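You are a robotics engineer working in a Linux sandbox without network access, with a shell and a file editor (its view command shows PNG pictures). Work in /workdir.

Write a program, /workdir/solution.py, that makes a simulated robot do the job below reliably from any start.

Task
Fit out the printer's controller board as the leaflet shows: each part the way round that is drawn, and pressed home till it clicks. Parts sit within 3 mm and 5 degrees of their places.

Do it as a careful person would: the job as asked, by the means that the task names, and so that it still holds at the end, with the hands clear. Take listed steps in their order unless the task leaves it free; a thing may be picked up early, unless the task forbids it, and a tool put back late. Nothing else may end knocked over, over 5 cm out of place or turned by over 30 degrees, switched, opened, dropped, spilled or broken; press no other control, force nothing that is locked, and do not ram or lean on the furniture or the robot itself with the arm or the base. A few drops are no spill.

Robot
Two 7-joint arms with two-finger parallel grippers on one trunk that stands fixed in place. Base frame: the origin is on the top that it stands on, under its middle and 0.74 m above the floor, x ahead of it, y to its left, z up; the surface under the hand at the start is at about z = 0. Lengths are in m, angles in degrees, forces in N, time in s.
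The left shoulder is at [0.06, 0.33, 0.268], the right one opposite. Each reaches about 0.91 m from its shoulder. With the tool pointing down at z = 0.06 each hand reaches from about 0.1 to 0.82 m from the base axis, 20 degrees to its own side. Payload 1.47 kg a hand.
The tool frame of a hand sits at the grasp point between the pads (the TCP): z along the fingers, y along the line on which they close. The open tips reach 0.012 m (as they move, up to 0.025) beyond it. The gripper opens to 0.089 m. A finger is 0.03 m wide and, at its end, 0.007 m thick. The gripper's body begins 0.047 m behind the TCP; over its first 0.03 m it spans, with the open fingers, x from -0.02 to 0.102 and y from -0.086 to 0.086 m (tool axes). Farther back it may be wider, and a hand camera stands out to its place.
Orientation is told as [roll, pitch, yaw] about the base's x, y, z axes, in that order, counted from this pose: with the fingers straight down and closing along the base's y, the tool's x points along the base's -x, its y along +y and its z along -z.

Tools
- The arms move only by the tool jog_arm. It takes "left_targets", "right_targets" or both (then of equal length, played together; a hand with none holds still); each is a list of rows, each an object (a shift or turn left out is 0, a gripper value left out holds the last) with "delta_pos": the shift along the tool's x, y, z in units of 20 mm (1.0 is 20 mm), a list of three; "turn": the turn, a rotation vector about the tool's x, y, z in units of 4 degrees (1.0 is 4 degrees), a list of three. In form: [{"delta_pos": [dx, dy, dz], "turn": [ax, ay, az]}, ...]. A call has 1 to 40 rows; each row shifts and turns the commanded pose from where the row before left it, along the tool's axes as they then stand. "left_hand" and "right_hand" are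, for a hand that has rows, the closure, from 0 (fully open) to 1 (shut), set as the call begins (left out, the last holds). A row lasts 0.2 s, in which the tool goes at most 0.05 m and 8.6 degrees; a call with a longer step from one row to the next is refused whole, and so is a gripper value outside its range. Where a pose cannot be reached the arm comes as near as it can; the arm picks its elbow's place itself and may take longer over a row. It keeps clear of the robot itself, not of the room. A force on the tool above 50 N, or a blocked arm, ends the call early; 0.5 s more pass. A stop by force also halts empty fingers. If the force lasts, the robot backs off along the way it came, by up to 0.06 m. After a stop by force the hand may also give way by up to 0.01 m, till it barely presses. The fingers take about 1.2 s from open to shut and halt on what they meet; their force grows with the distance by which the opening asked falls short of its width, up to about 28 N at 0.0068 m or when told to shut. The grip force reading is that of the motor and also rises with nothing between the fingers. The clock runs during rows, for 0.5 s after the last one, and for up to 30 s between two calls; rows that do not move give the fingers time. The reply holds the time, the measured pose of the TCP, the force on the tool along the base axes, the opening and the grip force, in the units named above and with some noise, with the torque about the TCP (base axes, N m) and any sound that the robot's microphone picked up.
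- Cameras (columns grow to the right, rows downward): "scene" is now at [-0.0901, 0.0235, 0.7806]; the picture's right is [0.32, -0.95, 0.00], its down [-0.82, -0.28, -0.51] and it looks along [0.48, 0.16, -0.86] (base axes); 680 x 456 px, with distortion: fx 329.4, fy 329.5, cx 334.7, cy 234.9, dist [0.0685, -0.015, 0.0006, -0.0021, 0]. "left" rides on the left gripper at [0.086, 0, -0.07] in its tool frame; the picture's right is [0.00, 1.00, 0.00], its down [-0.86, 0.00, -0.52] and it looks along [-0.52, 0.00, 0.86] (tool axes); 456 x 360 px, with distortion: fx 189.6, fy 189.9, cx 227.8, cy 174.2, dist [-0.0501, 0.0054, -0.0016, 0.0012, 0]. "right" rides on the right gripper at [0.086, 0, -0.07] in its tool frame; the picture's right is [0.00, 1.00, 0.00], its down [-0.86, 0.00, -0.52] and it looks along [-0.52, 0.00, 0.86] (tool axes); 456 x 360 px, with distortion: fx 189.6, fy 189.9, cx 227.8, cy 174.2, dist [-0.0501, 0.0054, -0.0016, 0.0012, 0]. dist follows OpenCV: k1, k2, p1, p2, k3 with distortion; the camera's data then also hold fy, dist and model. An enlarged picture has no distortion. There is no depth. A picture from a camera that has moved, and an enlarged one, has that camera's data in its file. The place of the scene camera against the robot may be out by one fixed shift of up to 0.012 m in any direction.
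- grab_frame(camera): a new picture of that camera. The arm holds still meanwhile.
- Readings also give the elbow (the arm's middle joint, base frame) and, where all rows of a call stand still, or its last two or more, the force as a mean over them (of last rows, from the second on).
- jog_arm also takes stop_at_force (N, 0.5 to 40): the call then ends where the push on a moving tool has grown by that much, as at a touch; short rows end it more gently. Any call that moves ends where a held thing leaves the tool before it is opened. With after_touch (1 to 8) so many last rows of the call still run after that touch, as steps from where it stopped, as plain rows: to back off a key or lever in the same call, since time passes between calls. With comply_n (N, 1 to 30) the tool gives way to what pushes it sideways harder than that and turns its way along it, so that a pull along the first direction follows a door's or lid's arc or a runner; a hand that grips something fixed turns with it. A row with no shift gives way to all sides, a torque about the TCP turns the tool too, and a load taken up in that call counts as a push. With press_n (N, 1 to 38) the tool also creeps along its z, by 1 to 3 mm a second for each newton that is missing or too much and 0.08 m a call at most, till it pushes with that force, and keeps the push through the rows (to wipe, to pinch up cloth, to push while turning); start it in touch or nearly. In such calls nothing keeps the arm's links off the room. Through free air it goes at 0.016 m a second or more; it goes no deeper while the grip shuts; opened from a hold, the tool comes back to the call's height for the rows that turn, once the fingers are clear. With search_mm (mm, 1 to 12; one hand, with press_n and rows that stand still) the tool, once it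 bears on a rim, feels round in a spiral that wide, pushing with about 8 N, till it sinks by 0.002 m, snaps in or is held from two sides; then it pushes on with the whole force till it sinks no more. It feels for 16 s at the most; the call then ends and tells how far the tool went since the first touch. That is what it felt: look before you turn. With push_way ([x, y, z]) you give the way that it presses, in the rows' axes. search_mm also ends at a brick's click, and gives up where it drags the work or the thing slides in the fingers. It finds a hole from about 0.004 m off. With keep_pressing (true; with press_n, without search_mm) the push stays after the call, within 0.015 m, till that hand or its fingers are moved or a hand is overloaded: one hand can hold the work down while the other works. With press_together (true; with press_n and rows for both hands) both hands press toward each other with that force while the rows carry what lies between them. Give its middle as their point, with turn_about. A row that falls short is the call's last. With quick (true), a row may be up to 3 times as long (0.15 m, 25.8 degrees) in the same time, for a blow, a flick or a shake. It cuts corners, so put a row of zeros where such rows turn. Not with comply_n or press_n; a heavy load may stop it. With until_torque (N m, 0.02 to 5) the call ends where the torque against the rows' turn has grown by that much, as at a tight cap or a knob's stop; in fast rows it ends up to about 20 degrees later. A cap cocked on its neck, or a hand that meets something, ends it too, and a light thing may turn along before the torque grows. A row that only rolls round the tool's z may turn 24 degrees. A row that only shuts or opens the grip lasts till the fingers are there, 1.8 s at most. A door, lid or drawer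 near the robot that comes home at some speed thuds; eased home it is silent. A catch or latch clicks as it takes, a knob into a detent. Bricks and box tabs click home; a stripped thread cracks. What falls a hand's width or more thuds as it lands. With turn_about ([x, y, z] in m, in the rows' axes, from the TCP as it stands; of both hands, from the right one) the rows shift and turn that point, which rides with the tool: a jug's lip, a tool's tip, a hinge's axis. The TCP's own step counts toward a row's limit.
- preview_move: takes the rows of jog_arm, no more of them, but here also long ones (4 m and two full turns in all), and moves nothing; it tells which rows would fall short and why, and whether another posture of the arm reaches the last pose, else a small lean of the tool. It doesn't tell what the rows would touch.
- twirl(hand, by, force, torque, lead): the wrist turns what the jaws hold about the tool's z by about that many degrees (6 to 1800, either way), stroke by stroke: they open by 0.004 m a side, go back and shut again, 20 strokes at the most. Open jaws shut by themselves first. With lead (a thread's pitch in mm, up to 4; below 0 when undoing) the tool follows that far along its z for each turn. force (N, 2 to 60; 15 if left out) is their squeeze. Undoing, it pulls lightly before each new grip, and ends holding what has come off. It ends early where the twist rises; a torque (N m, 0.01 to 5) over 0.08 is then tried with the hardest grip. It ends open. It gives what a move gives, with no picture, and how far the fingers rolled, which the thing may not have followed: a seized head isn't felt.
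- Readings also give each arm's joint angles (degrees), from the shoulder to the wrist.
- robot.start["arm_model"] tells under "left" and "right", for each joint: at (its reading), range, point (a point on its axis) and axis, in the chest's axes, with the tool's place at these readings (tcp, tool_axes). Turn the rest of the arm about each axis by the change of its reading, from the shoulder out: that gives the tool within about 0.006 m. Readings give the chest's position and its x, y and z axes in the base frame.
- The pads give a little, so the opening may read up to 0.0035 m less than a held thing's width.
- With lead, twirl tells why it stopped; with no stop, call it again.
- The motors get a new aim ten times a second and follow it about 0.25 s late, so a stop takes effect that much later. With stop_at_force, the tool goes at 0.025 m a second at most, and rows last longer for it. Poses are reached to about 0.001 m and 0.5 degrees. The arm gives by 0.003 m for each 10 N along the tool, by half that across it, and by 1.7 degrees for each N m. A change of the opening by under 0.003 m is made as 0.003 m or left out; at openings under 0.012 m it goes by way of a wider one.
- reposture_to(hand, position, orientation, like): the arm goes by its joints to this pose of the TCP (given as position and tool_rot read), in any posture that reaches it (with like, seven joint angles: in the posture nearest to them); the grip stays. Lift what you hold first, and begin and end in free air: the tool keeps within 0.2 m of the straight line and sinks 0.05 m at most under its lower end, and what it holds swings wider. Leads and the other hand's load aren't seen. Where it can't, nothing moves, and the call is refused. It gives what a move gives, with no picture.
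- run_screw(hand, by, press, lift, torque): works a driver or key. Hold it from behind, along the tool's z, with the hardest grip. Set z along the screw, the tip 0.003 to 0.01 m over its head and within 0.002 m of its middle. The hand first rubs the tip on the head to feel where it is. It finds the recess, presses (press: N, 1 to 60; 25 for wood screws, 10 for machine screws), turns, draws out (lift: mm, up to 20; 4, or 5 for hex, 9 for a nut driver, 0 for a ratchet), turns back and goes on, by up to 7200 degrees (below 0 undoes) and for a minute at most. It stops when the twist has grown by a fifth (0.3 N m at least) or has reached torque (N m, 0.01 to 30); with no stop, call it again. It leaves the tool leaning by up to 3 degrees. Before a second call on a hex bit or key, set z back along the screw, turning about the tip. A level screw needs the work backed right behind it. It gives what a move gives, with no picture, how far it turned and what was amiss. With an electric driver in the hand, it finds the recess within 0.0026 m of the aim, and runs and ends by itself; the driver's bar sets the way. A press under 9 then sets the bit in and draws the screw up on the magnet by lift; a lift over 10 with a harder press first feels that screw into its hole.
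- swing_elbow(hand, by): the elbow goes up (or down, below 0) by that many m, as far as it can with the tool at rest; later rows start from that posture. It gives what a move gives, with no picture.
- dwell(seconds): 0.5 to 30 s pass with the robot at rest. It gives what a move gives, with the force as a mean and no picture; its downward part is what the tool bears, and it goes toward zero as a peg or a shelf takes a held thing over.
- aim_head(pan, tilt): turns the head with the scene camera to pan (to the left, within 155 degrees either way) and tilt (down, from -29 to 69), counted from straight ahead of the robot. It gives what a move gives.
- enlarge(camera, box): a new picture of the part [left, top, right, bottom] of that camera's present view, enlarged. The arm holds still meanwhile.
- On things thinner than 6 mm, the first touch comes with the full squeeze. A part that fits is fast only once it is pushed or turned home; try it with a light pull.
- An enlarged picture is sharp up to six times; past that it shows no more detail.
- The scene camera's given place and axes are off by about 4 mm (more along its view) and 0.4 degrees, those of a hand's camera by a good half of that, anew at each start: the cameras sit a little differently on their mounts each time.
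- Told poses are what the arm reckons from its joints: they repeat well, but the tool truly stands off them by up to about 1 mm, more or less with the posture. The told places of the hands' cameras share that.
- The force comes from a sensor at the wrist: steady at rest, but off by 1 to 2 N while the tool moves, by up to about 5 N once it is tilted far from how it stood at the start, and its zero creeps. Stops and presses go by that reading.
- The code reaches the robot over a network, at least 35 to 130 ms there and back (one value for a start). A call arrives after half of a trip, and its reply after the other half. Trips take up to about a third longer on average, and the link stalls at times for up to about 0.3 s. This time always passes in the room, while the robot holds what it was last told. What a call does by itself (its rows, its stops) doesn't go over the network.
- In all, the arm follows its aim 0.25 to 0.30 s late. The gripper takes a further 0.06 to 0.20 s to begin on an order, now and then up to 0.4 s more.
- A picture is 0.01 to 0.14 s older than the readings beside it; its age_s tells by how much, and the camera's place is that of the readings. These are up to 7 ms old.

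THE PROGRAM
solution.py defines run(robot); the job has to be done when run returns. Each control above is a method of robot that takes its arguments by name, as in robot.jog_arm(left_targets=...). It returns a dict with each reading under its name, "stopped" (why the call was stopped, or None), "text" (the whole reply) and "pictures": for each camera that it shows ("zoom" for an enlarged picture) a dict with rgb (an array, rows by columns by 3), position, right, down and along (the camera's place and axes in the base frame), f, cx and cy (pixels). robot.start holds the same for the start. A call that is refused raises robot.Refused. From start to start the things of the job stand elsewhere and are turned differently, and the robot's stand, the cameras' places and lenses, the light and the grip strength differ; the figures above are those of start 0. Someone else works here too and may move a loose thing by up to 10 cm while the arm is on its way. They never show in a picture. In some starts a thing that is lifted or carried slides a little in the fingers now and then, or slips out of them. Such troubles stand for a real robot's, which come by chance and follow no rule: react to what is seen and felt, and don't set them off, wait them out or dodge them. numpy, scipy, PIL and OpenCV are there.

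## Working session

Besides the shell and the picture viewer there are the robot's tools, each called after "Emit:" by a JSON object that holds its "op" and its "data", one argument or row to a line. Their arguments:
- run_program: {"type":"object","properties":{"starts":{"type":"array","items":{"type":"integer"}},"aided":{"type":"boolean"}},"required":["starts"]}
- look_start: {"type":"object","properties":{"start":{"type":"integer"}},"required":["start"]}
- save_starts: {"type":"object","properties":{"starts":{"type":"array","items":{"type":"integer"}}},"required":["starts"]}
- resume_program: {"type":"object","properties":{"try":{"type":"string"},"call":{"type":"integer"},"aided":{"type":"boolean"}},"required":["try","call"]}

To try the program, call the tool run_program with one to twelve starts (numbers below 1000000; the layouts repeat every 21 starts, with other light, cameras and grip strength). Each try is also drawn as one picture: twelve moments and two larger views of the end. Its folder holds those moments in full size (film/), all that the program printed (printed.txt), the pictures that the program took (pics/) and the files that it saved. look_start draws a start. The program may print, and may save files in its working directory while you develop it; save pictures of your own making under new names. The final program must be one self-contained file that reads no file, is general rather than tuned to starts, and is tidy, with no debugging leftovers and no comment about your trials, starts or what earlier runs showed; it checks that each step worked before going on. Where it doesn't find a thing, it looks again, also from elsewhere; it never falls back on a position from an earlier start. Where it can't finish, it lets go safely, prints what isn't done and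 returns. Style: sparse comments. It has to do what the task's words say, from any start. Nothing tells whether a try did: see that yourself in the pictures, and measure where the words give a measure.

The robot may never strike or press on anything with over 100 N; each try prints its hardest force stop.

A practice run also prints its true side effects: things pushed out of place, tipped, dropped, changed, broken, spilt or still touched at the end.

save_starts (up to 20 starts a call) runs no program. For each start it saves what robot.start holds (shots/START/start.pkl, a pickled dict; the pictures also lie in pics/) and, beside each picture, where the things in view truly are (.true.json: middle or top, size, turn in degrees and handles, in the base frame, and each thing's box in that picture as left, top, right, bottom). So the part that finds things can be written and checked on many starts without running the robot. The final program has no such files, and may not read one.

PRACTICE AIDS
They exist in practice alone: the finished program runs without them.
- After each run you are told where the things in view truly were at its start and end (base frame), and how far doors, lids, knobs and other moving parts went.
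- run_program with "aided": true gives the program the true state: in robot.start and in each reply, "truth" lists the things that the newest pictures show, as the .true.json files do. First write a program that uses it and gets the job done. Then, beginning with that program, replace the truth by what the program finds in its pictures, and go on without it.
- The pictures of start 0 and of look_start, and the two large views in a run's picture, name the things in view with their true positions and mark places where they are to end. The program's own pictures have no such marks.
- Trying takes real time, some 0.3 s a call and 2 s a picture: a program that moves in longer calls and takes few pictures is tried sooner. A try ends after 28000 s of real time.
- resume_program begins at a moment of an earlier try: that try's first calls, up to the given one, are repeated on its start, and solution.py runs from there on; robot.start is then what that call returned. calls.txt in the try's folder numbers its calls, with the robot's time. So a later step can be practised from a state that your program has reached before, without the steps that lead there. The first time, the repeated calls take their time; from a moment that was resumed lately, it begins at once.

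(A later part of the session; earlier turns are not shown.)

```bash
cd /workdir; ls runs | tail -15; grep -n "again board" runs/035_start42/log.txt | tail -30; grep -n "TROUBLE" runs/035_start42/log.txt | cut -c1-200 | tail -30
```

```text
034_start38
034_start39
034_start40
035_start20
035_start42
035_start47
035_start50
035_start52
035_start53
035_start56
035_start57
035_start58
035_start59
035_start60
035_start61
941:    . 1458s c878 again board [0.83] 0.36 [2.0 0.9 -0.1 0.0 0.0 -0.2]
946:    . 1460s c881 again board [0.89] 0.36 [-0.7 -0.5 0.3 -0.0 0.0 -0.0]
989:    . 1528s c917 again board [0.87] 0.50 [-0.8 1.2 -0.7 -0.0 0.0 0.2]
1043:    . 1618s c970 again board [0.27, 0.25, 0.22, 0.18] 0.16 [0.3 -2.7 0.5 -0.0 -0.0 0.1]
1044:    . 1618s c971 again board [0.29, 0.29, 0.18, 0.22] 0.21 [0.6 -2.4 0.3 0.0 -0.0 0.2]
1050:    . 1631s c985 again board [0.26, 0.24, 0.23, 0.18] 0.16 [-0.0 -3.0 -0.2 -0.0 -0.0 0.0]
1051:    . 1631s c986 again board [0.29, 0.3, 0.17, 0.22] 0.36 [-6.4 25.9 -0.9 -0.0 0.0 0.3]
1057:    . 1644s c1000 again board [0.29, 0.29, 0.18, 0.21] 0.17 [-1.3 -1.5 0.2 -0.1 -0.1 0.0]
1058:    . 1644s c1001 again board [0.3, 0.32, 0.23, 0.17] 0.38 [-5.3 27.7 -0.8 -0.0 -0.0 -179.3]
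1068:    . 1672s c1025 again board [0.69, 0.72, 0.37, 0.32] 0.68 [-0.2 -2.4 -0.0 -0.0 -0.1 -0.5]
1077:    . 1716s c1035 again board [0.57, 0.54, 0.32, 0.27] 0.51 [0.8 -3.2 -3.4 0.0 0.0 -0.0]
1078:    . 1716s c1036 again board [0.72, 0.59, 0.35, 0.34] 0.49 [0.3 -1.7 -1.4 -0.0 -0.0 -0.0]
1106:    . 1774s c1067 again board [0.22, 0.26, 0.25, 0.21] 0.16 [-1.2 -0.6 -0.1 0.0 0.1 0.2]
1107:    . 1774s c1068 again board [0.21, 0.26, 0.15, 0.18] 0.26 [-5.9 -0.9 -0.3 0.0 0.0 0.3]
1151:    . 1863s c1116 again board [0.27, 0.31, 0.23, 0.2] 0.17 [-2.4 -0.4 -0.3 0.0 0.0 -0.0]
1152:    . 1863s c1117 again board [0.39, 0.26, 0.19, 0.13] 0.23 [-2.6 -0.7 -1.2 -0.0 0.0 0.2]
1164:    . 1894s c1143 again board [0.91, 0.89, 0.43, 0.37] 0.69 [-0.0 -0.0 0.1 -0.0 0.0 -0.2]
1177:    . 1934s c1157 again board [1.02] 0.58 [0.7 1.3 -0.8 -0.0 -0.0 0.3]
1207:    . 1974s c1185 again board [0.25, 0.26, 0.23, 0.2] 0.16 [-0.2 -2.2 0.1 -0.0 0.0 -0.1]
1208:    . 1974s c1186 again board [0.25, 0.29, 0.16, 0.21] 0.37 [-5.5 27.3 -0.3 -0.0 0.0 0.0]
1214:    . 1987s c1200 again board [0.22, 0.25, 0.22, 0.2] 0.18 [-1.6 -1.5 0.1 0.0 0.0 0.2]
1215:    . 1987s c1201 again board [0.28, 0.34, 0.12, 0.2] 0.28 [-5.0 -0.6 -0.1 0.0 0.1 1.7]
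1221:    . 2001s c1215 again board [0.22, 0.12, 0.12, 0.12] 0.14 [-0.9 1.0 0.8 -0.0 0.0 0.0]
1222:    . 2001s c1216 again board [0.22, 0.25, 0.14, 0.18] 0.35 [6.1 23.6 -0.6 -0.1 0.0 179.7]
1228:    . 2015s c1230 again board [0.25, 0.24, 0.22, 0.19] 0.19 [-1.0 -2.0 -0.5 0.0 0.0 -0.1]
1229:    . 2015s c1231 again board [0.28, 0.29, 0.14, 0.18] 0.31 [-7.2 -1.7 0.0 0.0 0.0 0.1]
1235:    . 2025s c1245 again board [0.26, 0.26, 0.22, 0.2] 0.18 [-0.9 -1.7 -0.4 -0.0 0.0 -0.1]
1236:    . 2025s c1246 again board [0.29, 0.32, 0.15, 0.22] 0.26 [-3.6 -1.7 -0.2 0.0 0.0 0.0]
1245:    . 2049s c1269 again board [1.23] 0.74 [-2.4 -0.1 -1.0 0.0 -0.0 -0.4]
1276:    . 2120s c1301 again board [0.59, 0.58, 0.33, 0.33] 0.33 [1.1 1.6 -1.3 -0.0 -0.0 0.5]
169:235s c145 TROUBLE the driver slipped out of the fingers 
178:273s c156 TROUBLE the driver is not where it was 
447:714s c405 TROUBLE the radio slipped out of the fingers 
872:1350s c805 TROUBLE the fuse slipped out of the fingers 
1016:1567s c940 TROUBLE the fan bridge slipped out of the fingers 
1045:1618s c980 TROUBLE the board is not where it was 
1052:1631s c995 TROUBLE the board is not where it was 
1059:1644s c1010 TROUBLE the board is not where it was 
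1061:1658s c1013 TROUBLE the fan bridge slipped out of the fingers 
1108:1774s c1077 TROUBLE the board is not where it was 
1122:1801s c1083 TROUBLE the fan bridge slipped out of the fingers 
1153:1863s c1126 TROUBLE the board is not where it was 
1156:1879s c1130 TROUBLE the fan bridge slipped out of the fingers 
1209:1974s c1195 TROUBLE the board is not where it was 
1216:1987s c1210 TROUBLE the board is not where it was 
1223:2001s c1225 TROUBLE the board is not where it was 
1230:2015s c1240 TROUBLE the board is not where it was 
1237:2025s c1255 TROUBLE the board is not where it was 
1239:2038s c1258 TROUBLE the fan bridge slipped out of the fingers 
```

```bash
cd /workdir; cat t91.py; cat dv.py; cat devhead.py; cat ed.py
```

```text
from dv import *
import sys
ims=[]
for a in sys.argv[1:]:
    pic,d=unkeep(glob.glob('runs/'+a)[0])
    im=core.sketch(pic,[(BOARD.shape,d['T0'])],None,0.16,440,text=a[4:])
    ims.append(im)
sheet(ims,'tmp/o.jpg',3)
from core import *
import pickle,time
core_quiet=1
def mk(p):
    R=Rotation.from_matrix(np.array([p['right'],p['down'],p['along']]).T).as_matrix()
    return Picture(np.ascontiguousarray(p['rgb']),p['f'],(p['cx'],p['cy']),pose(R,p['position']),{},np.zeros((0,4)))
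def draw(pic,items,centre=None,half=0.022,size=330,text=None):
    if centre is None: centre=apply(items[0][1],items[0][0].middle)
    c=pic.project(centre); k=size/(2*half/pic.pixel(centre))
    M=np.array([[k,0,size/2-k*c[0]],[0,k,size/2-k*c[1]]])
    im=cv2.warpAffine(np.ascontiguousarray(pic.rgb[...,::-1]),M,(size,size),flags=cv2.INTER_CUBIC)
    for sh,T in items:
        pts,uv,n,l=pic.outline(sh,T); ok=pic.shows(pts)
        for p in uv[ok]*k+M[:,2]: cv2.circle(im,tuple(np.round(p*16).astype(int)),12,(255,0,255),-1,cv2.LINE_AA,4)
    if text: cv2.putText(im,text,(3,14),0,0.45,(0,255,255),1,cv2.LINE_AA)
    return im
def sheet(ims,name,cols=4):
    ims=list(ims)
    while len(ims)%cols: ims.append(np.zeros_like(ims[0]))
    cv2.imwrite(name,np.vstack([np.hstack(ims[i:i+cols]) for i in range(0,len(ims),cols)]),[1,90])
def survey(s):
    o=pickle.load(open(f'runs/012_start{s}/o.pkl','rb'))
    seen={}
    for r in o:
        for t in r['truth']: seen[(t['name'],tuple(t['centre']))]=t
    pic=stitch([mk(r['pictures']['zoom']) for r in o[1:10]])
    pic.balls=np.vstack([np.array(FOOT+MAST[:4])*MM]+[b for h in HANDS for b in (column_balls(h),arm_balls(h,np.array([-105,0,0,105,0,75,0.])))])
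    return pic,list(seen.values())
KINDS={k.name:k for k in STEPS+[BOARD,HOLDER,LEAFLET]}
NM={'motor driver':'driver','blue fuse':'fuse','yellow relay':'relay','radio module':'radio','memory card':'card','controller board':'board'}
import glob,json,core
def unkeep(f):
    d=pickle.load(open(f,'rb'))
    bl={i:((getattr(getattr(core,n),'shape',BARE_HOLDER) if isinstance(n,str) else fingers(n)),T) for i,(n,T) in enumerate(d['blockers'])}
    return Picture(cv2.imdecode(d['rgb'],1),d['f'],d['centre'],d['T'],bl,d['balls']),d
def truth(s):
    th={}
    for f in glob.glob(f'shots/{s%21}/pics/*.true.json'):
        for t in json.load(open(f))['things']: th[(t['name'],tuple(t['centre']))]=dict(t,name=NM.get(t['name'],t['name']))
    return list(th.values())
def overview(s):
    f=sorted(glob.glob(f'runs/*_start{s}/k*_overview.pkl'))
    return unkeep(f[-1])[0] if f else survey(s)[0]
class FakeRig(Rig):
    def __init__(self): self.things=[]; self.phantoms=[]; self.last_seen={}

class FakeRobot:
    def __init__(self,s): self.start=pickle.load(open(f'shots/{s%21}/start.pkl','rb'))
def world(s):
    rig=Rig(FakeRobot(s)); rig.things=[Thing(KINDS[n],T) for n,T in pickle.load(open(f'tmp/world{s}.pkl','rb'))]
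    tr=truth(s); off=[x for x in tr if x['name']=='board'][0]['centre']-rig.all(BOARD)[0].middle
    pic=overview(s); pic.blockers={t:(t.shape,t.T) for t in rig.things}; rig.bare=bare_places(rig,pic)
    for t in rig.things:
        t.T=shifted(t.T,off*(1,1,0)); r=min(t.kind.rests+[CARD_SLOT]*(t.kind is CARD),key=lambda r:norm(r[2,:3]-t.T[2,:3])); t.T[2,3]=r[2,3]
    for x in tr:
        K=KINDS.get(x['name'])
        if K and missing(rig,K) and not any(norm((t.middle-x['centre'])[:2])<0.025 for t in rig.things): rig.things.append(Thing(K,flat(*x['centre'][:2],x['yaw'])@K.usual[0]))
    for a in rig.arms: setq(a,PARK)
    return rig
def setq(a,q):
    T=forward(a.hand,q); a.rig.read.update({a.hand+'_joint angles':q,a.hand+'_position':T[:3,3],a.hand+'_tool_rot':Rotation.from_matrix(T[:3,:3]@DOWN).as_euler('xyz',degrees=True),a.hand+'_width':0.03})
import os
if 'SHOW' not in os.environ: core.show=core.keep=lambda *a,**k:None
os.environ.setdefault('LOG','tmp/dv.log')


# ---- dev only
import pickle, time, os
_D = dict(t=0, n=0, calls=0, t0=time.time(), truth=[], k=0, v=1)
def _f(a):
    if isinstance(a, (float, np.floating)): return f'{a:.2f}'
    if isinstance(a, np.ndarray) and a.dtype.kind == 'f': return '[' + ' '.join(f'{x:.1f}' for x in a.ravel()) + ']'
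    return str(a)
def note(*a, v=1):
    with open(os.environ.get('LOG', 'log.txt'), 'a') as f: print(('' if v == 1 else '    . ') + f"{_D['t']:.0f}s c{_D['calls']}", *map(_f, a), file=f)
def diff(A, B):
    E = inv(A) @ B
    return np.r_[E[:3, 3] * 1000, Rotation.from_matrix(E[:3, :3]).as_rotvec(degrees=True)]
def trace(rig, tool, args, reply):
    _D['calls'] += 1; _D['t'] = reply.get('t', _D['t']); _D['rig'] = rig
    if reply.get('truth') and reply.get('pictures'): _D['truth'] = reply['truth']
    odd = [k for k in reply if k not in _D.setdefault('keys', set(rig.robot.start) | {'stopped', 'text', 'left_mean force', 'right_mean force', 'stops so far'}) and 'stopped' not in k and 'since' not in k and 'allow' not in k and 'times' not in k]
    if reply.get('stopped') or odd: note('!', tool, str(reply.get('stopped'))[:110], {k: reply[k] for k in odd}, v=2)
def sketch(pic, items, centre=None, half=None, size=330, text=None):
    if centre is None: centre = apply(items[0][1], items[0][0].middle)
    if half is None: half = items[0][0].radius * 1.25
    c = pic.project(centre); k = size / (2 * half / pic.pixel(centre))
    M = np.array([[k, 0, size / 2 - k * c[0]], [0, k, size / 2 - k * c[1]]])
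    im = cv2.warpAffine(np.ascontiguousarray(pic.rgb[..., ::-1]), M, (size, size), flags=cv2.INTER_CUBIC)
    for sh, T in items:
        pts, uv, n, l = pic.outline(sh, T); ok = pic.shows(pts)
        for p in uv[ok] * k + M[:, 2]: cv2.circle(im, tuple(np.round(p * 16).astype(int)), 9, (255, 0, 255), -1, cv2.LINE_AA, 4)
    if text: cv2.putText(im, text, (3, 14), 0, 0.45, (0, 255, 255), 1, cv2.LINE_AA)
    return im
def show(tag, views, centre=None, half=None):
    for pic, shape, T in views:
        _D['n'] += 1
        cv2.imwrite(f"v{_D['n']:03d}_{tag.replace(' ', '_')}.jpg", sketch(pic, [(shape, T)], centre, half, text=f"{_D['n']} c{_D['calls']} {tag}"), [1, 88])
def bare(pic):
    names = {id(v.shape): k for k, v in globals().items() if isinstance(v, Kind)}; names[id(BARE_HOLDER)] = 'BARE_HOLDER'
    return dict(rgb=cv2.imencode('.png', pic.rgb)[1], f=pic.f, centre=pic.centre, T=pic.T, balls=pic.balls,
                blockers=[(names.get(id(s)) or round(float(s.bounds[3, 0, 1] - 0.00084 * 0) * 2, 4), T) for s, T in pic.blockers.values()])
def keep(tag, pic, **more):
    pickle.dump(dict(bare(pic), **more), open(f"k{_D['calls']:04d}_{tag.replace(' ', '_')}.pkl", 'wb'))
_run = run
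def run(robot):
    import traceback
    try: _run(robot)
    except Exception: note('CRASH', traceback.format_exc())
    note('END real', int(time.time() - _D['t0']))
def sub(f,a,b,n=1):
    f='/workdir/src/'+f; s=open(f).read(); assert s.count(a)>=1,(f,a); assert n==0 or s.count(a)==n,(f,a,s.count(a)); open(f,'w').write(s.replace(a,b))
def cut(f,a,b,new):
    f='/workdir/src/'+f; s=open(f).read(); i=s.index(a); j=s.index(b,i+1) if b else len(s); open(f,'w').write(s[:i]+new+s[j:])
```

```bash
cd /workdir; cat src/e_vision.py
```

```text
# ---------------------------------------------------------------- vision

def ramp(v, lo, hi):
    return np.clip((v - lo) / (hi - lo), 0, 1)


def tints_of(rgb):
    """How much each pixel speaks for each colour, from -1 to 1."""
    rgb = rgb.astype(np.float32)
    top, low = (functools.reduce(pick, cv2.split(rgb)) for pick in (np.maximum, np.minimum))
    plain = rgb[(top - low < 0.2 * top) & (top > 60)]
    grey = np.median(plain, 0) if len(plain) > 0.15 * top.size else np.full(3, 130, np.float32)
    rgb = rgb * (grey.mean() / grey)
    hue, sat, top = cv2.split(cv2.cvtColor(rgb, cv2.COLOR_RGB2HSV))
    vivid, light = ramp(sat * top / (top + 25), 0.08, 0.28), top / grey.mean()
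    glare = ramp(light, 1.05, 1.15) * ramp(top, 190, 240) * (1 - vivid)
    out = [2 * vivid * ramp(180 - np.abs(np.abs(hue - h) - 180), 1.5 * w, 0.7 * w) - 1 + 0.9 * glare for h, w in HUES.values()]
    out.append(2 * ramp(top / max(grey.mean(), 130), 0.75, 0.45) * ramp(sat * top, 45, 22) - 1)
    bright = min(1.25, 250 / grey.mean())
    out.append((1 - vivid) * (ramp(light, 1.02, max(bright, 1.1)) + 0.9) - 0.9 - 0.8 * ramp(light, 0.6, 0.35))
    out.append(0.6 * ramp(np.abs(np.log(light + 1e-3)), 0.12, 0.4) * (1 - vivid) - 0.8 * vivid)
    out.append(out[-1] - 1.2 * ramp(light, 0.55, 0.35))
    out.append(1.3 * ramp(sat, 0.04, 0.14) * ramp(np.abs(hue - 125), 60, 40) - 0.3 + 0.3 * glare)
    out.append(np.maximum(out[len(HUES)], 0.2 - 1.2 * np.maximum(vivid, ramp(light, 0.9, 1.3))))
    return np.array(out, np.float32)


class Picture:
    """A pinhole picture, with the things that may block the view in it.

    foreseen lists points, each with a map of evidence, at which that evidence is due to a known thing.
    """

    def __init__(self, rgb, f, centre, T, blockers, balls, foreseen=np.zeros((0, 4))):
        self.rgb, self.f, self.centre, self.T = rgb, f, np.array(centre, float), T
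        self.blockers, self.balls, self.foreseen = blockers, balls, foreseen
        self.eye, self.size, self.cues = T[:3, 3], np.array(rgb.shape[1::-1]), None

    def of(self, *things):
        """The picture as a view of these things, which then do not count as blocking it."""
        others = {key: blocker for key, blocker in self.blockers.items() if key not in things}
        return Picture(self.rgb, self.f, self.centre, self.T, others, self.balls, self.foreseen)

    def novel(self):
        """The picture without the evidence that the known things account for."""
        rows = [self.foreseen]
        for key, (shape, T) in self.blockers.items():
            mid = apply(T, shape.middle)
            if shape.step < 0.005 and self.framed(mid, -shape.radius / self.pixel(mid)):
                pts, layer, _ = samples(self, shape, T)
                rows.append(np.c_[pts, layer][self.of(key).shows(pts)])
        return Picture(self.rgb, self.f, self.centre, self.T, self.blockers, self.balls, np.vstack(rows))

    def project(self, pts):
        c = (pts - self.eye) @ self.T[:3, :3]
        return c[..., :2] / np.maximum(c[..., 2:], 1e-3) * self.f + self.centre

    def ground(self, uv, z=0.0):
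        ray = np.concatenate([(uv - self.centre) / self.f, np.ones_like(uv[..., :1])], -1) @ self.T[:3, :3].T
        return self.eye + ray * (z - self.eye[2]) / np.minimum(ray[..., 2:], -1e-3)

    def pixel(self, point):
        """The size of a pixel at that point."""
        return max((point - self.eye) @ self.T[:3, 2], 0.02) / self.f

    def framed(self, pts, border=1):
        uv = self.project(pts)
        return ((uv > border) & (uv < self.size - 1 - border)).all(-1)

    def shows(self, pts, border=1):
        keep = self.framed(pts, border)
        if len(self.balls):
            to, way = self.balls[:, :3] - self.eye, unit(pts - self.eye)
            along = np.clip(way @ to.T, 0, norm(pts - self.eye)[:, None])
            keep &= ((to ** 2).sum(1) - 2 * along * (way @ to.T) + along ** 2 > self.balls[:, 3] ** 2).all(1)
        for shape, T in self.blockers.values():
            local = apply(inv(T), np.vstack([pts[keep], self.eye]))
            keep[keep] = ~shape.hides(local[:-1], local[-1])
        return keep

    def window(self, point, reach, pixel):
        """The surroundings of a point, at no finer a scale than the given pixel size."""
        half = 1.25 * reach / self.pixel(point) + 4
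        lo = np.clip(self.project(point) - half, 0, self.size - 8).astype(int)
        hi = np.clip(self.project(point) + half, lo + 8, self.size).astype(int)
        k = min(1.0, self.pixel(point) / pixel)
        k = max(k, 6 / (hi - lo).min())
        rgb = cv2.resize(self.rgb[lo[1]:hi[1], lo[0]:hi[0]], None, fx=k, fy=k, interpolation=cv2.INTER_AREA)
        ray = unit(point - self.eye)

        def off_line(p):
            return norm(p - self.eye - ray * np.clip((p - self.eye) @ ray, 0, norm(point - self.eye))[..., None])

        near = {key: (shape, T) for key, (shape, T) in self.blockers.items()
                if off_line(apply(T, shape.middle)) < shape.radius + reach}
        balls = self.balls[off_line(self.balls[:, :3]) < self.balls[:, 3] + reach]
        return Picture(rgb, self.f * k, (self.centre - lo + 0.5) * k - 0.5, self.T, near, balls, self.foreseen)

    def evidence(self):
        """The colour maps, then maps of the edges that run in each of eight directions."""
        if self.cues is None:
            soft = cv2.GaussianBlur(self.rgb.astype(np.float32), (0, 0), 0.6)
            gx, gy = cv2.Sobel(soft, -1, 1, 0) / 8, cv2.Sobel(soft, -1, 0, 1) / 8
            level = 0.035 * cv2.blur(soft.max(2), (5, 5)) + 2.5
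            edges = []
            for a in np.arange(8) * np.pi / 8:
                across, along = norm(gx * np.cos(a) + gy * np.sin(a)), norm(gy * np.cos(a) - gx * np.sin(a))
                g = np.maximum(across - along, 0) / level
                edges.append(g * g / (1 + g * g))
            edges = [e - 0.7 * cv2.blur(e, (9, 9)) - 0.08 for e in edges]
            self.cues = np.pad(np.concatenate([tints_of(self.rgb), np.array(edges, np.float32)]), ((0, 0), (1, 1), (1, 1)))
            self.discount(self.foreseen[self.framed(self.foreseen[:, :3], -1)])
        return self.cues

    def discount(self, rows):
        """Wipes the evidence of these maps around these points; that of edges also in the neighbouring directions."""
        if len(rows):
            u, v = np.int32(self.project(rows[:, :3]) + 1.5).T
            due, size = np.zeros(self.cues.shape, np.uint8), 2 * int(1.5 * MM / self.pixel(rows[:, :3].mean(0)) + 0.8) + 1
            due[np.int32(rows[:, 3]), v, u] = 1
            due[COLOURS.index('gloss')] = due[len(HUES):COLOURS.index('lacquer')].max(0)
            due[-8:] |= np.roll(due[-8:], 1, 0) | np.roll(due[-8:], -1, 0)
            self.cues[(np.array([cv2.dilate(layer, np.ones((size, size))) for layer in due]) > 0) & (self.cues > 0)] = 0

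    def blank(self, level):
        """Wipes the evidence wherever the view of the plane at that height is blocked."""
        cells = np.maximum(self.size // 3, 1)
        uv = (grid(np.arange(cells[1]), np.arange(cells[0]))[:, ::-1] + 0.5) * self.size / cells - 0.5
        clear = np.float32(self.shows(self.ground(uv, level), -1)).reshape(cells[::-1])
        self.evidence()[:, 1:-1, 1:-1] *= cv2.resize(clear, self.rgb.shape[1::-1])

    def outline(self, shape, T):
        """The visible edge points of a shape, where they fall in the picture, and the normals there."""
        pts, way = shape.outline(apply(inv(T), self.eye))
        pts, way = apply(T, pts), way @ T[:3, :3].T
        uv = self.project(pts)
        run = (self.project(pts + way * 1e-4) - uv) / 1e-4 * self.pixel(apply(T, shape.middle))
        return pts, uv, unit(run)[:, ::-1] * (1, -1), np.minimum(norm(run), 1)


def samples(pic, shape, T):
    """Points of the shape that face the camera, the map of evidence that each is read from, and their weights."""
    pts, _, normal, length = pic.outline(shape, T)
    spots, area, colour = shape.surface(apply(inv(T), pic.eye))
    way = np.round(np.arctan2(normal[:, 1], normal[:, 0]) / np.pi * 8).astype(int) % 8 + len(COLOURS)
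    weight = np.r_[length * shape.step / shape.radius / 6, area / shape.radius ** 2 / 1.5]
    return np.vstack([pts, apply(T, spots)]), np.r_[way, colour], weight


def read(pic, pts, layer, shifts=np.zeros((1, 3))):
    R = pic.T[:3, :3].astype(np.float32)
    c = (np.float32(pts - pic.eye) @ R).T[:, None] + (np.float32(shifts) @ R).T[:, :, None]
    u, v = (np.clip(c[i] / np.maximum(c[2], 1e-3) * pic.f + (pic.centre[i] + 1.5), 0, pic.size[i] + 1).astype(np.int32)
            for i in (0, 1))
    cues = pic.evidence()
    return cues.take((np.int32(layer) * cues.shape[1] + v) * cues.shape[2] + u)


def rate(pic, shape, T):
    """How well the picture bears out the shape at T, and how much of it is in view."""
    pts, layer, weight = samples(pic, shape, T)
    clear = pic.shows(pts)
    return read(pic, pts[clear], layer[clear])[0] @ weight[clear], weight[clear].sum() / (weight.sum() + 1e-9)


def slide(pic, shape, T, shifts):
    """The best rating of the shape among the shifts, and the pose; a few points sift out the hopeless ones first."""
    pts, layer, weight = samples(pic, shape, T)
    for count, keep in ((40, len(shifts) // 5), (160, 30)):
        if len(shifts) > 150:
            few = np.searchsorted(np.cumsum(weight), spaced(0, weight.sum(), weight.sum() / count))
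            shifts = shifts[np.argpartition(-read(pic, pts[few], layer[few], shifts).sum(1), keep)[:keep]]
    marks = read(pic, pts, layer, shifts) @ weight
    return marks.max(), shifted(T, shifts[marks.argmax()])


def fit(views, T, spread, slack, prior=None):
    """Pulls a shape's edges onto those in the pictures, from up to slack away; views are (picture, shape).

    spread is a 6 x n basis of the likely errors of the prior pose: shifts and turns about the shape's middle.
    Returns the pose and the share of the visible edges that were found in the last view.
    """
    prior = T if prior is None else prior
    pivot, found = views[0][1].middle, 0.0
    for shrink in (1, 1, 0.7, 0.5, 0.35, 0.25, 0.25):
        mid = apply(T, pivot)
        rows, misses, weights = [], [], []
        for pic, shape in views:
            pts, uv, normal, length = pic.outline(shape, T)
            keep, found = pic.shows(pts) & (length > 0.3), 0.0
            if keep.sum() < 8:
                continue
            pts, uv, normal = pts[keep], uv[keep], normal[keep]
            depth = (pts - pic.eye) @ pic.T[:3, 2]
            width = max(slack * shrink / pic.pixel(mid), 1.0)
            miss, trust = nearest_edges(pic, uv, normal, width)
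            pull = np.c_[normal, -((uv - pic.centre) * normal).sum(1) / pic.f] @ pic.T[:3, :3].T
            rows.append(np.c_[pull, np.cross(pts - mid, pull)] @ spread)
            misses.append(miss * depth / pic.f)
            noise = np.hypot(0.25 * MM, 0.8 * pic.pixel(mid)) * max(1, len(pts) / 40) ** 0.5
            weights.append(trust / (1 + (miss / width * 1.5) ** 2) ** 2 / noise ** 2)
            found = np.mean((trust > 0.3) & (np.abs(miss) < max(1.0, 0.3 * MM / pic.pixel(mid))))
        if not rows:
            break
        J, miss, w = np.vstack(rows), np.concatenate(misses), np.concatenate(weights)
        off = np.r_[mid - apply(prior, pivot), Rotation.from_matrix(T[:3, :3] @ prior[:3, :3].T).as_rotvec()]
        step = spread @ np.linalg.solve((J.T * w) @ J + np.eye(J.shape[1]), (J.T * w) @ miss - np.linalg.pinv(spread) @ off)
        R = Rotation.from_rotvec(step[3:]).as_matrix()
        T = pose(R, mid + step[:3] - R @ mid) @ T
    return T, found


def nearest_edges(pic, uv, normal, width):
    """For each point, how far along its normal the likeliest edge lies (pixels), and how clear that is."""
    t = np.arange(-np.ceil(2 * width) - 2, np.ceil(2 * width) + 2.1, 0.5)
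    strip = 0
    for aside in (-1, 0, 1):
        at = np.float32((uv + aside * normal[:, ::-1] * (1, -1))[:, None] + t[:, None] * normal[:, None])
        strip = strip + cv2.remap(pic.rgb, at, None, cv2.INTER_LINEAR, borderMode=cv2.BORDER_REPLICATE) / np.float32(3)
    g = norm(strip[:, 3:] - strip[:, :-3]) / (0.06 * (strip[:, 3:] + strip[:, :-3]).max(2) + 6)
    t = (t[3:] + t[:-3])[1:-1] / 2
    before, peak, after = g[:, :-2], g[:, 1:-1], g[:, 2:]
    clear = peak ** 2 / (1 + peak ** 2) * (peak >= before) * (peak > after)
    pick = np.arange(len(uv)), np.argmax(clear * peak ** 0.3 * np.exp(-0.5 * (t / width) ** 2), 1)
    fine = 0.25 * (after - before)[pick] / np.maximum((2 * peak - before - after)[pick], 1e-6)
    return t[pick[1]] + np.clip(fine, -0.25, 0.25), clear[pick]


def doubt(shift, turn, R=np.eye(3)):
    """A basis for fit: likely shifts (mm) along and turns (degrees) about the axes R."""
    S = np.kron(np.eye(2), R) * np.r_[np.multiply(shift, MM), np.radians(turn)]
    return S[:, norm(S.T) > 0]


def shortlist(pic, shape, guesses, shifts, keep, step=0.0):
    """The best few distinct poses among the guesses and their shifts, which are a step apart."""
    mid = apply(guesses[0], shape.middle)
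    view = pic.window(mid, shape.radius + norm(shifts).max(), 0.75 * max(step, shape.step))
    view.blank(mid[2])
    best = []
    for _, T in sorted((slide(view, shape, T, shifts) for T in guesses), key=lambda t: -t[0]):
        if len(best) < keep and all(angle(T, S) > 15 or gap(T, S) > shape.radius / 2 for S in best):
            best.append(T)
    return best


def refine(pic, shape, T, spread):
    """The pose fitted to the picture: (rating, pose, share seen)."""
    view = pic.window(apply(T, shape.middle), shape.radius + 3 * shape.step, 0.3 * shape.step)
    T = fit([(view, shape)], T, spread, shape.step)[0]
    mark, seen = rate(view, shape, T)
    return mark, T, seen


def likeness(pic, kind, T):
    """How well the picture bears out both the outline and the colours of a part at T: about 0.3 if it is there, else near 0."""
    shape = kind.bulk
    view = pic.window(apply(T, shape.middle), shape.radius + 3 * shape.step, 0.3 * shape.step)
    pts, layer, weight = samples(view, shape, T)
    clear, edge, marks = weight * view.shows(pts), layer >= len(COLOURS), read(view, pts, layer)[0]
    edges, colours, chief = (marks[some] @ clear[some] / (clear[some].sum() + 1e-9)
                             for some in (edge, ~edge, np.isin(layer, [COLOURS.index(name) for name in (kind.colour, 'ivory', 'gloss')])))
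    return max(edges, 0) * ramp(colours + chief, -1.4, 1.2) * ramp(clear.sum() / weight.sum(), 0.2, 0.8)


def swung(T, shape, turns):
    """The pose turned about the shape's middle by rotation vectors (degrees)."""
    mid = apply(T, shape.middle)
    return pose(Rotation.from_rotvec(turns, degrees=True).as_matrix(), mid) @ shifted(T, -mid)


def spun(T, shape, yaws):
    return swung(T, shape, np.outer(yaws, Z))


def stitch(pics):
    """One picture from tiles that were taken from one place."""
    f = min(p.f for p in pics)
    lo = np.min([-p.centre * f / p.f for p in pics], 0)
    hi = np.max([(p.size - 1 - p.centre) * f / p.f for p in pics], 0)
    rgb = np.zeros((*(hi - lo).astype(int)[::-1], 3), np.uint8)
    rgb[:] = np.median(pics[len(pics) // 2].rgb, (0, 1))
    for p in pics:
        k = f / p.f
        cv2.warpAffine(p.rgb, np.c_[k * np.eye(2), -k * p.centre - lo], rgb.shape[1::-1], rgb, borderMode=cv2.BORDER_TRANSPARENT)
    return Picture(rgb, f, -lo, pics[0].T, pics[0].blockers, pics[0].balls)


def disc_of_shifts(radius, step):
    n = max(0, np.ceil(radius / step))
    shifts = grid(*[np.arange(-n, n + 1) * step] * 2, [0])
    return shifts[norm(shifts) < max(radius, 0) + 0.7 * step]


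def turned(kind, at, rests, step):
    """All the ways in which a thing may lie at a place, told apart to about that step."""
    turn = 360 / kind.turns if all(rest[2, 2] > 0.9 for rest in rests) else 360
    yaws = np.linspace(0, turn, int(turn / np.degrees(1.8 * step / kind.shape.radius)) + 1, endpoint=False)
    return np.concatenate([flat(at[0], at[1], yaws, at[2]) @ rest for rest in rests])


def locate(pic, kind, at, radius, rests, keep=4):
    """Searches the table around a place for a thing of this kind: (rating, pose, share seen)."""
    shape = kind.shape
    step = max(0.9 * shape.rough.step, 1.2 * pic.pixel(at))
    starts = shortlist(pic, shape.rough, turned(kind, at, rests, step), disc_of_shifts(radius, step), keep)
    if shape.rough is not shape:
        near = disc_of_shifts(1.2 * step, 0.9 * shape.step)
        starts = [shortlist(pic, shape, spun(T, shape, (-5, -2.5, 0, 2.5, 5)), near, 1)[0] for T in starts]
    spread = doubt((5, 5, 0.5 + pic.pixel(at) / MM), (0.5, 0.5, 10))
    return max((refine(pic, shape, T, spread) for T in starts), key=lambda t: t[0])


def sweep(pic, kind, at, radius):
    """Searches a wide stretch of the table for one of the large things: (rating, pose, share seen)."""
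    rough = kind.shape.rough
    shifts = grid(*[spaced(-0.17, 0.17, rough.step)] * 2, [0])
    tiles = [p for p in disc_of_shifts(radius - 0.15, 0.33) + at if pic.framed(p, -0.2 / pic.pixel(p))]
    found = [T for p in tiles for T in shortlist(pic, rough, turned(kind, p, kind.usual, rough.step), shifts, 2)]
    found.sort(key=lambda T: -refine(pic, rough, T, doubt((5, 5, 2), (0, 0, 10)))[0])
    return max((locate(pic, kind, apply(T, rough.middle) * (1, 1, 0), 0.06, kind.usual, 2) for T in found[:3]),
               key=lambda t: t[0], default=(0, None, 0))


def comb(pic, kind, at, half, keep):
    """The likeliest poses of a part that lies on any of its sides in a square around a place."""
    step = max(kind.bulk.rough.step, min(0.0022, half / 10))
    shifts = grid(*[spaced(-half, half, step)] * 2, [0])
    return shortlist(pic, kind.bulk.rough, turned(kind, at, kind.sides, 1.3 * step), shifts, keep, step)


def tumble(pic, shape, starts):
    """Tips, turns and shifts rough poses, ever more finely, to where they match the picture best."""
    for form, by in ((shape.rough, 22), (shape.rough, 13), (shape.rough, 7), (shape, 3))[:3 + (shape.rough is not shape)]:
        step, range_ = max(form.step, 0.0016), norm(apply(starts[0], shape.middle) - pic.eye)
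        nearer = np.arange(-1, 2) * step * range_ / shape.radius if shape.rough is not shape else [0]
        shifts = grid(*[np.arange(-3, 4) * 0.7 * step] * 2, nearer) @ pic.T[:3, :3].T
        guesses = np.concatenate([swung(T, shape, by * grid(*[(0, -1, 1)] * 3)) for T in starts])
        starts = shortlist(pic, form, guesses, shifts, len(starts), step)
    return [refine(pic, shape, T, doubt((3, 3, 3), (8, 8, 8)))[1] for T in starts]


def gauge(pics, kind, at):
    """The pose of a part that lies anyhow near a place, from two views: (likeness, pose)."""
    shape, finds = kind.bulk, []
    for pic, other in (pics, pics[::-1]):
        for T in tumble(pic, shape, comb(pic, kind, at, 0.012 + shape.radius / 3, 8)):
            mid = apply(T, shape.middle)
            depths = np.arange(-0.035, 0.035, 0.001)[:, None] * unit(mid - pic.eye)
            T = slide(other.window(mid, shape.radius + 0.025, 0.75 * shape.step), shape, T, depths)[1]
            views = [(one.window(apply(T, shape.middle), shape.radius + 0.005, 0.25 * shape.step), shape) for one in pics]
            for slack in (1.1, 0.5):
                T = fit(views, T, doubt((3, 3, 3), (8, 8, 8)), slack * shape.step)[0]
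            finds.append((np.mean([likeness(one, kind, T) for one in pics]), T))
    return max(finds, key=lambda find: find[0])


def hints(pic, kind, at, radius):
    """Places on the table, near the given one, where the picture has the colour of this part; the best first."""
    size = np.prod(np.sort(kind.shape.hi - kind.shape.lo)[1:]) ** 0.5
    cell = size / 12
    side = np.arange(-radius - size, radius + size, cell)
    cells = (grid(side, side, [0.036 if kind.colour == 'white' else 0.008]) + at).reshape(len(side), len(side), 3)
    small = pic.window(at, 2 * (radius + size), cell)
    plan = cv2.remap(small.rgb, np.float32(small.project(cells)), None, cv2.INTER_LINEAR, borderMode=cv2.BORDER_REPLICATE)
    tints = ramp(tints_of(plan), -0.1, 1) if kind.colour != 'white' else tints_of(plan) / 2 + 0.5
    if kind.colour == 'white':
        light = np.log(plan.max(2) + np.float32(10))
        speck = cv2.morphologyEx(light, cv2.MORPH_CLOSE, cv2.getStructuringElement(cv2.MORPH_ELLIPSE, (7, 7))) - light
        strength = cv2.GaussianBlur(speck, (0, 0), 1) - 2 * cv2.blur(speck, (25, 25))
    else:
        tint = tints[COLOURS.index(kind.colour)]
        strength = cv2.GaussianBlur(tint, (0, 0), 3) - cv2.GaussianBlur(tint, (0, 0), 12)
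    strength *= ramp(cv2.blur(1 - tints[:len(HUES) + 1].max(0), (37, 37)), 0.25, 0.6)
    top = (strength == cv2.dilate(strength, np.ones((9, 9)))) & (strength > 0.03)
    places = cells[top][np.argsort(-strength[top])]
    places = places[pic.shows(places) & (norm((places - at)[:, :2]) < radius + cell)]
    return places * (1, 1, 0) + at[2] * Z
```

```bash
cd /workdir; ls runs/035_start42/ | grep -i "board.pkl" | tail -24 | tr '\n' ' '; OMP_NUM_THREADS=1 timeout 200 python t91.py 035_start42/k0970_board.pkl 035_start42/k0971_board.pkl 035_start42/k1116_board.pkl 035_start42/k1215_board.pkl 035_start42/k1216_board.pkl 035_start42/k1301_board.pkl; sed -n 1036,1046p runs/035_start42/log.txt | cut -c1-220
```

```text
k1117_board.pkl k1117_gone_board.pkl k1157_board.pkl k1185_board.pkl k1185_gone_board.pkl k1186_board.pkl k1186_gone_board.pkl k1200_board.pkl k1200_gone_board.pkl k1201_board.pkl k1201_gone_board.pkl k1215_board.pkl k1215_gone_board.pkl k1216_board.pkl k1216_gone_board.pkl k1230_board.pkl k1230_gone_board.pkl k1231_board.pkl k1231_gone_board.pkl k1245_board.pkl k1245_gone_board.pkl k1246_board.pkl k1246_gone_board.pkl k1301_board.pkl     . 1615s c966 rep l [-25.8 -11.5 26.0 140.3 -84.6 -15.2 105.3] off 4.32 [547.7 195.4 263.3]
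1615s c966 refused l [-21.5 -11.4 22.0 141.0 -82.5 -14.5 102.8] [-44.8 -30.3 26.7 149.6 -164.7 -58.6 89.9]
1615s c966 refused l [-21.5 -11.4 22.0 141.0 -82.5 -14.5 102.8] [-33.1 -20.8 24.4 145.3 -123.6 -36.5 96.4]
    . 1616s c967 rep l [-27.3 -16.1 23.2 143.2 -103.0 -25.5 99.6] off 1.12 [490.1 197.7 246.0]
    . 1618s c968 rep l [-44.8 -30.3 26.7 149.6 -164.7 -58.6 89.9] off 0.60 [234.2 346.1 184.2]
    . 1618s c969 held fan bridge stayed 1.89 1.00 slid 1.88 [0.0 -0.2 -0.1 0.2 -0.2 0.1]
    . 1618s c969 fit fan bridge 0.96 [0.1 0.1 0.0 0.4 -0.2 -0.1]
    . 1618s c970 again board [0.27, 0.25, 0.22, 0.18] 0.16 [0.3 -2.7 0.5 -0.0 -0.0 0.1]
    . 1618s c971 again board [0.29, 0.29, 0.18, 0.22] 0.21 [0.6 -2.4 0.3 0.0 -0.0 0.2]
1618s c980 TROUBLE the board is not where it was 
    . 1630s c982 rep l [-48.2 -33.5 25.9 141.9 -163.0 -63.2 87.6] off 1.01 [265.3 354.5 235.2]
```

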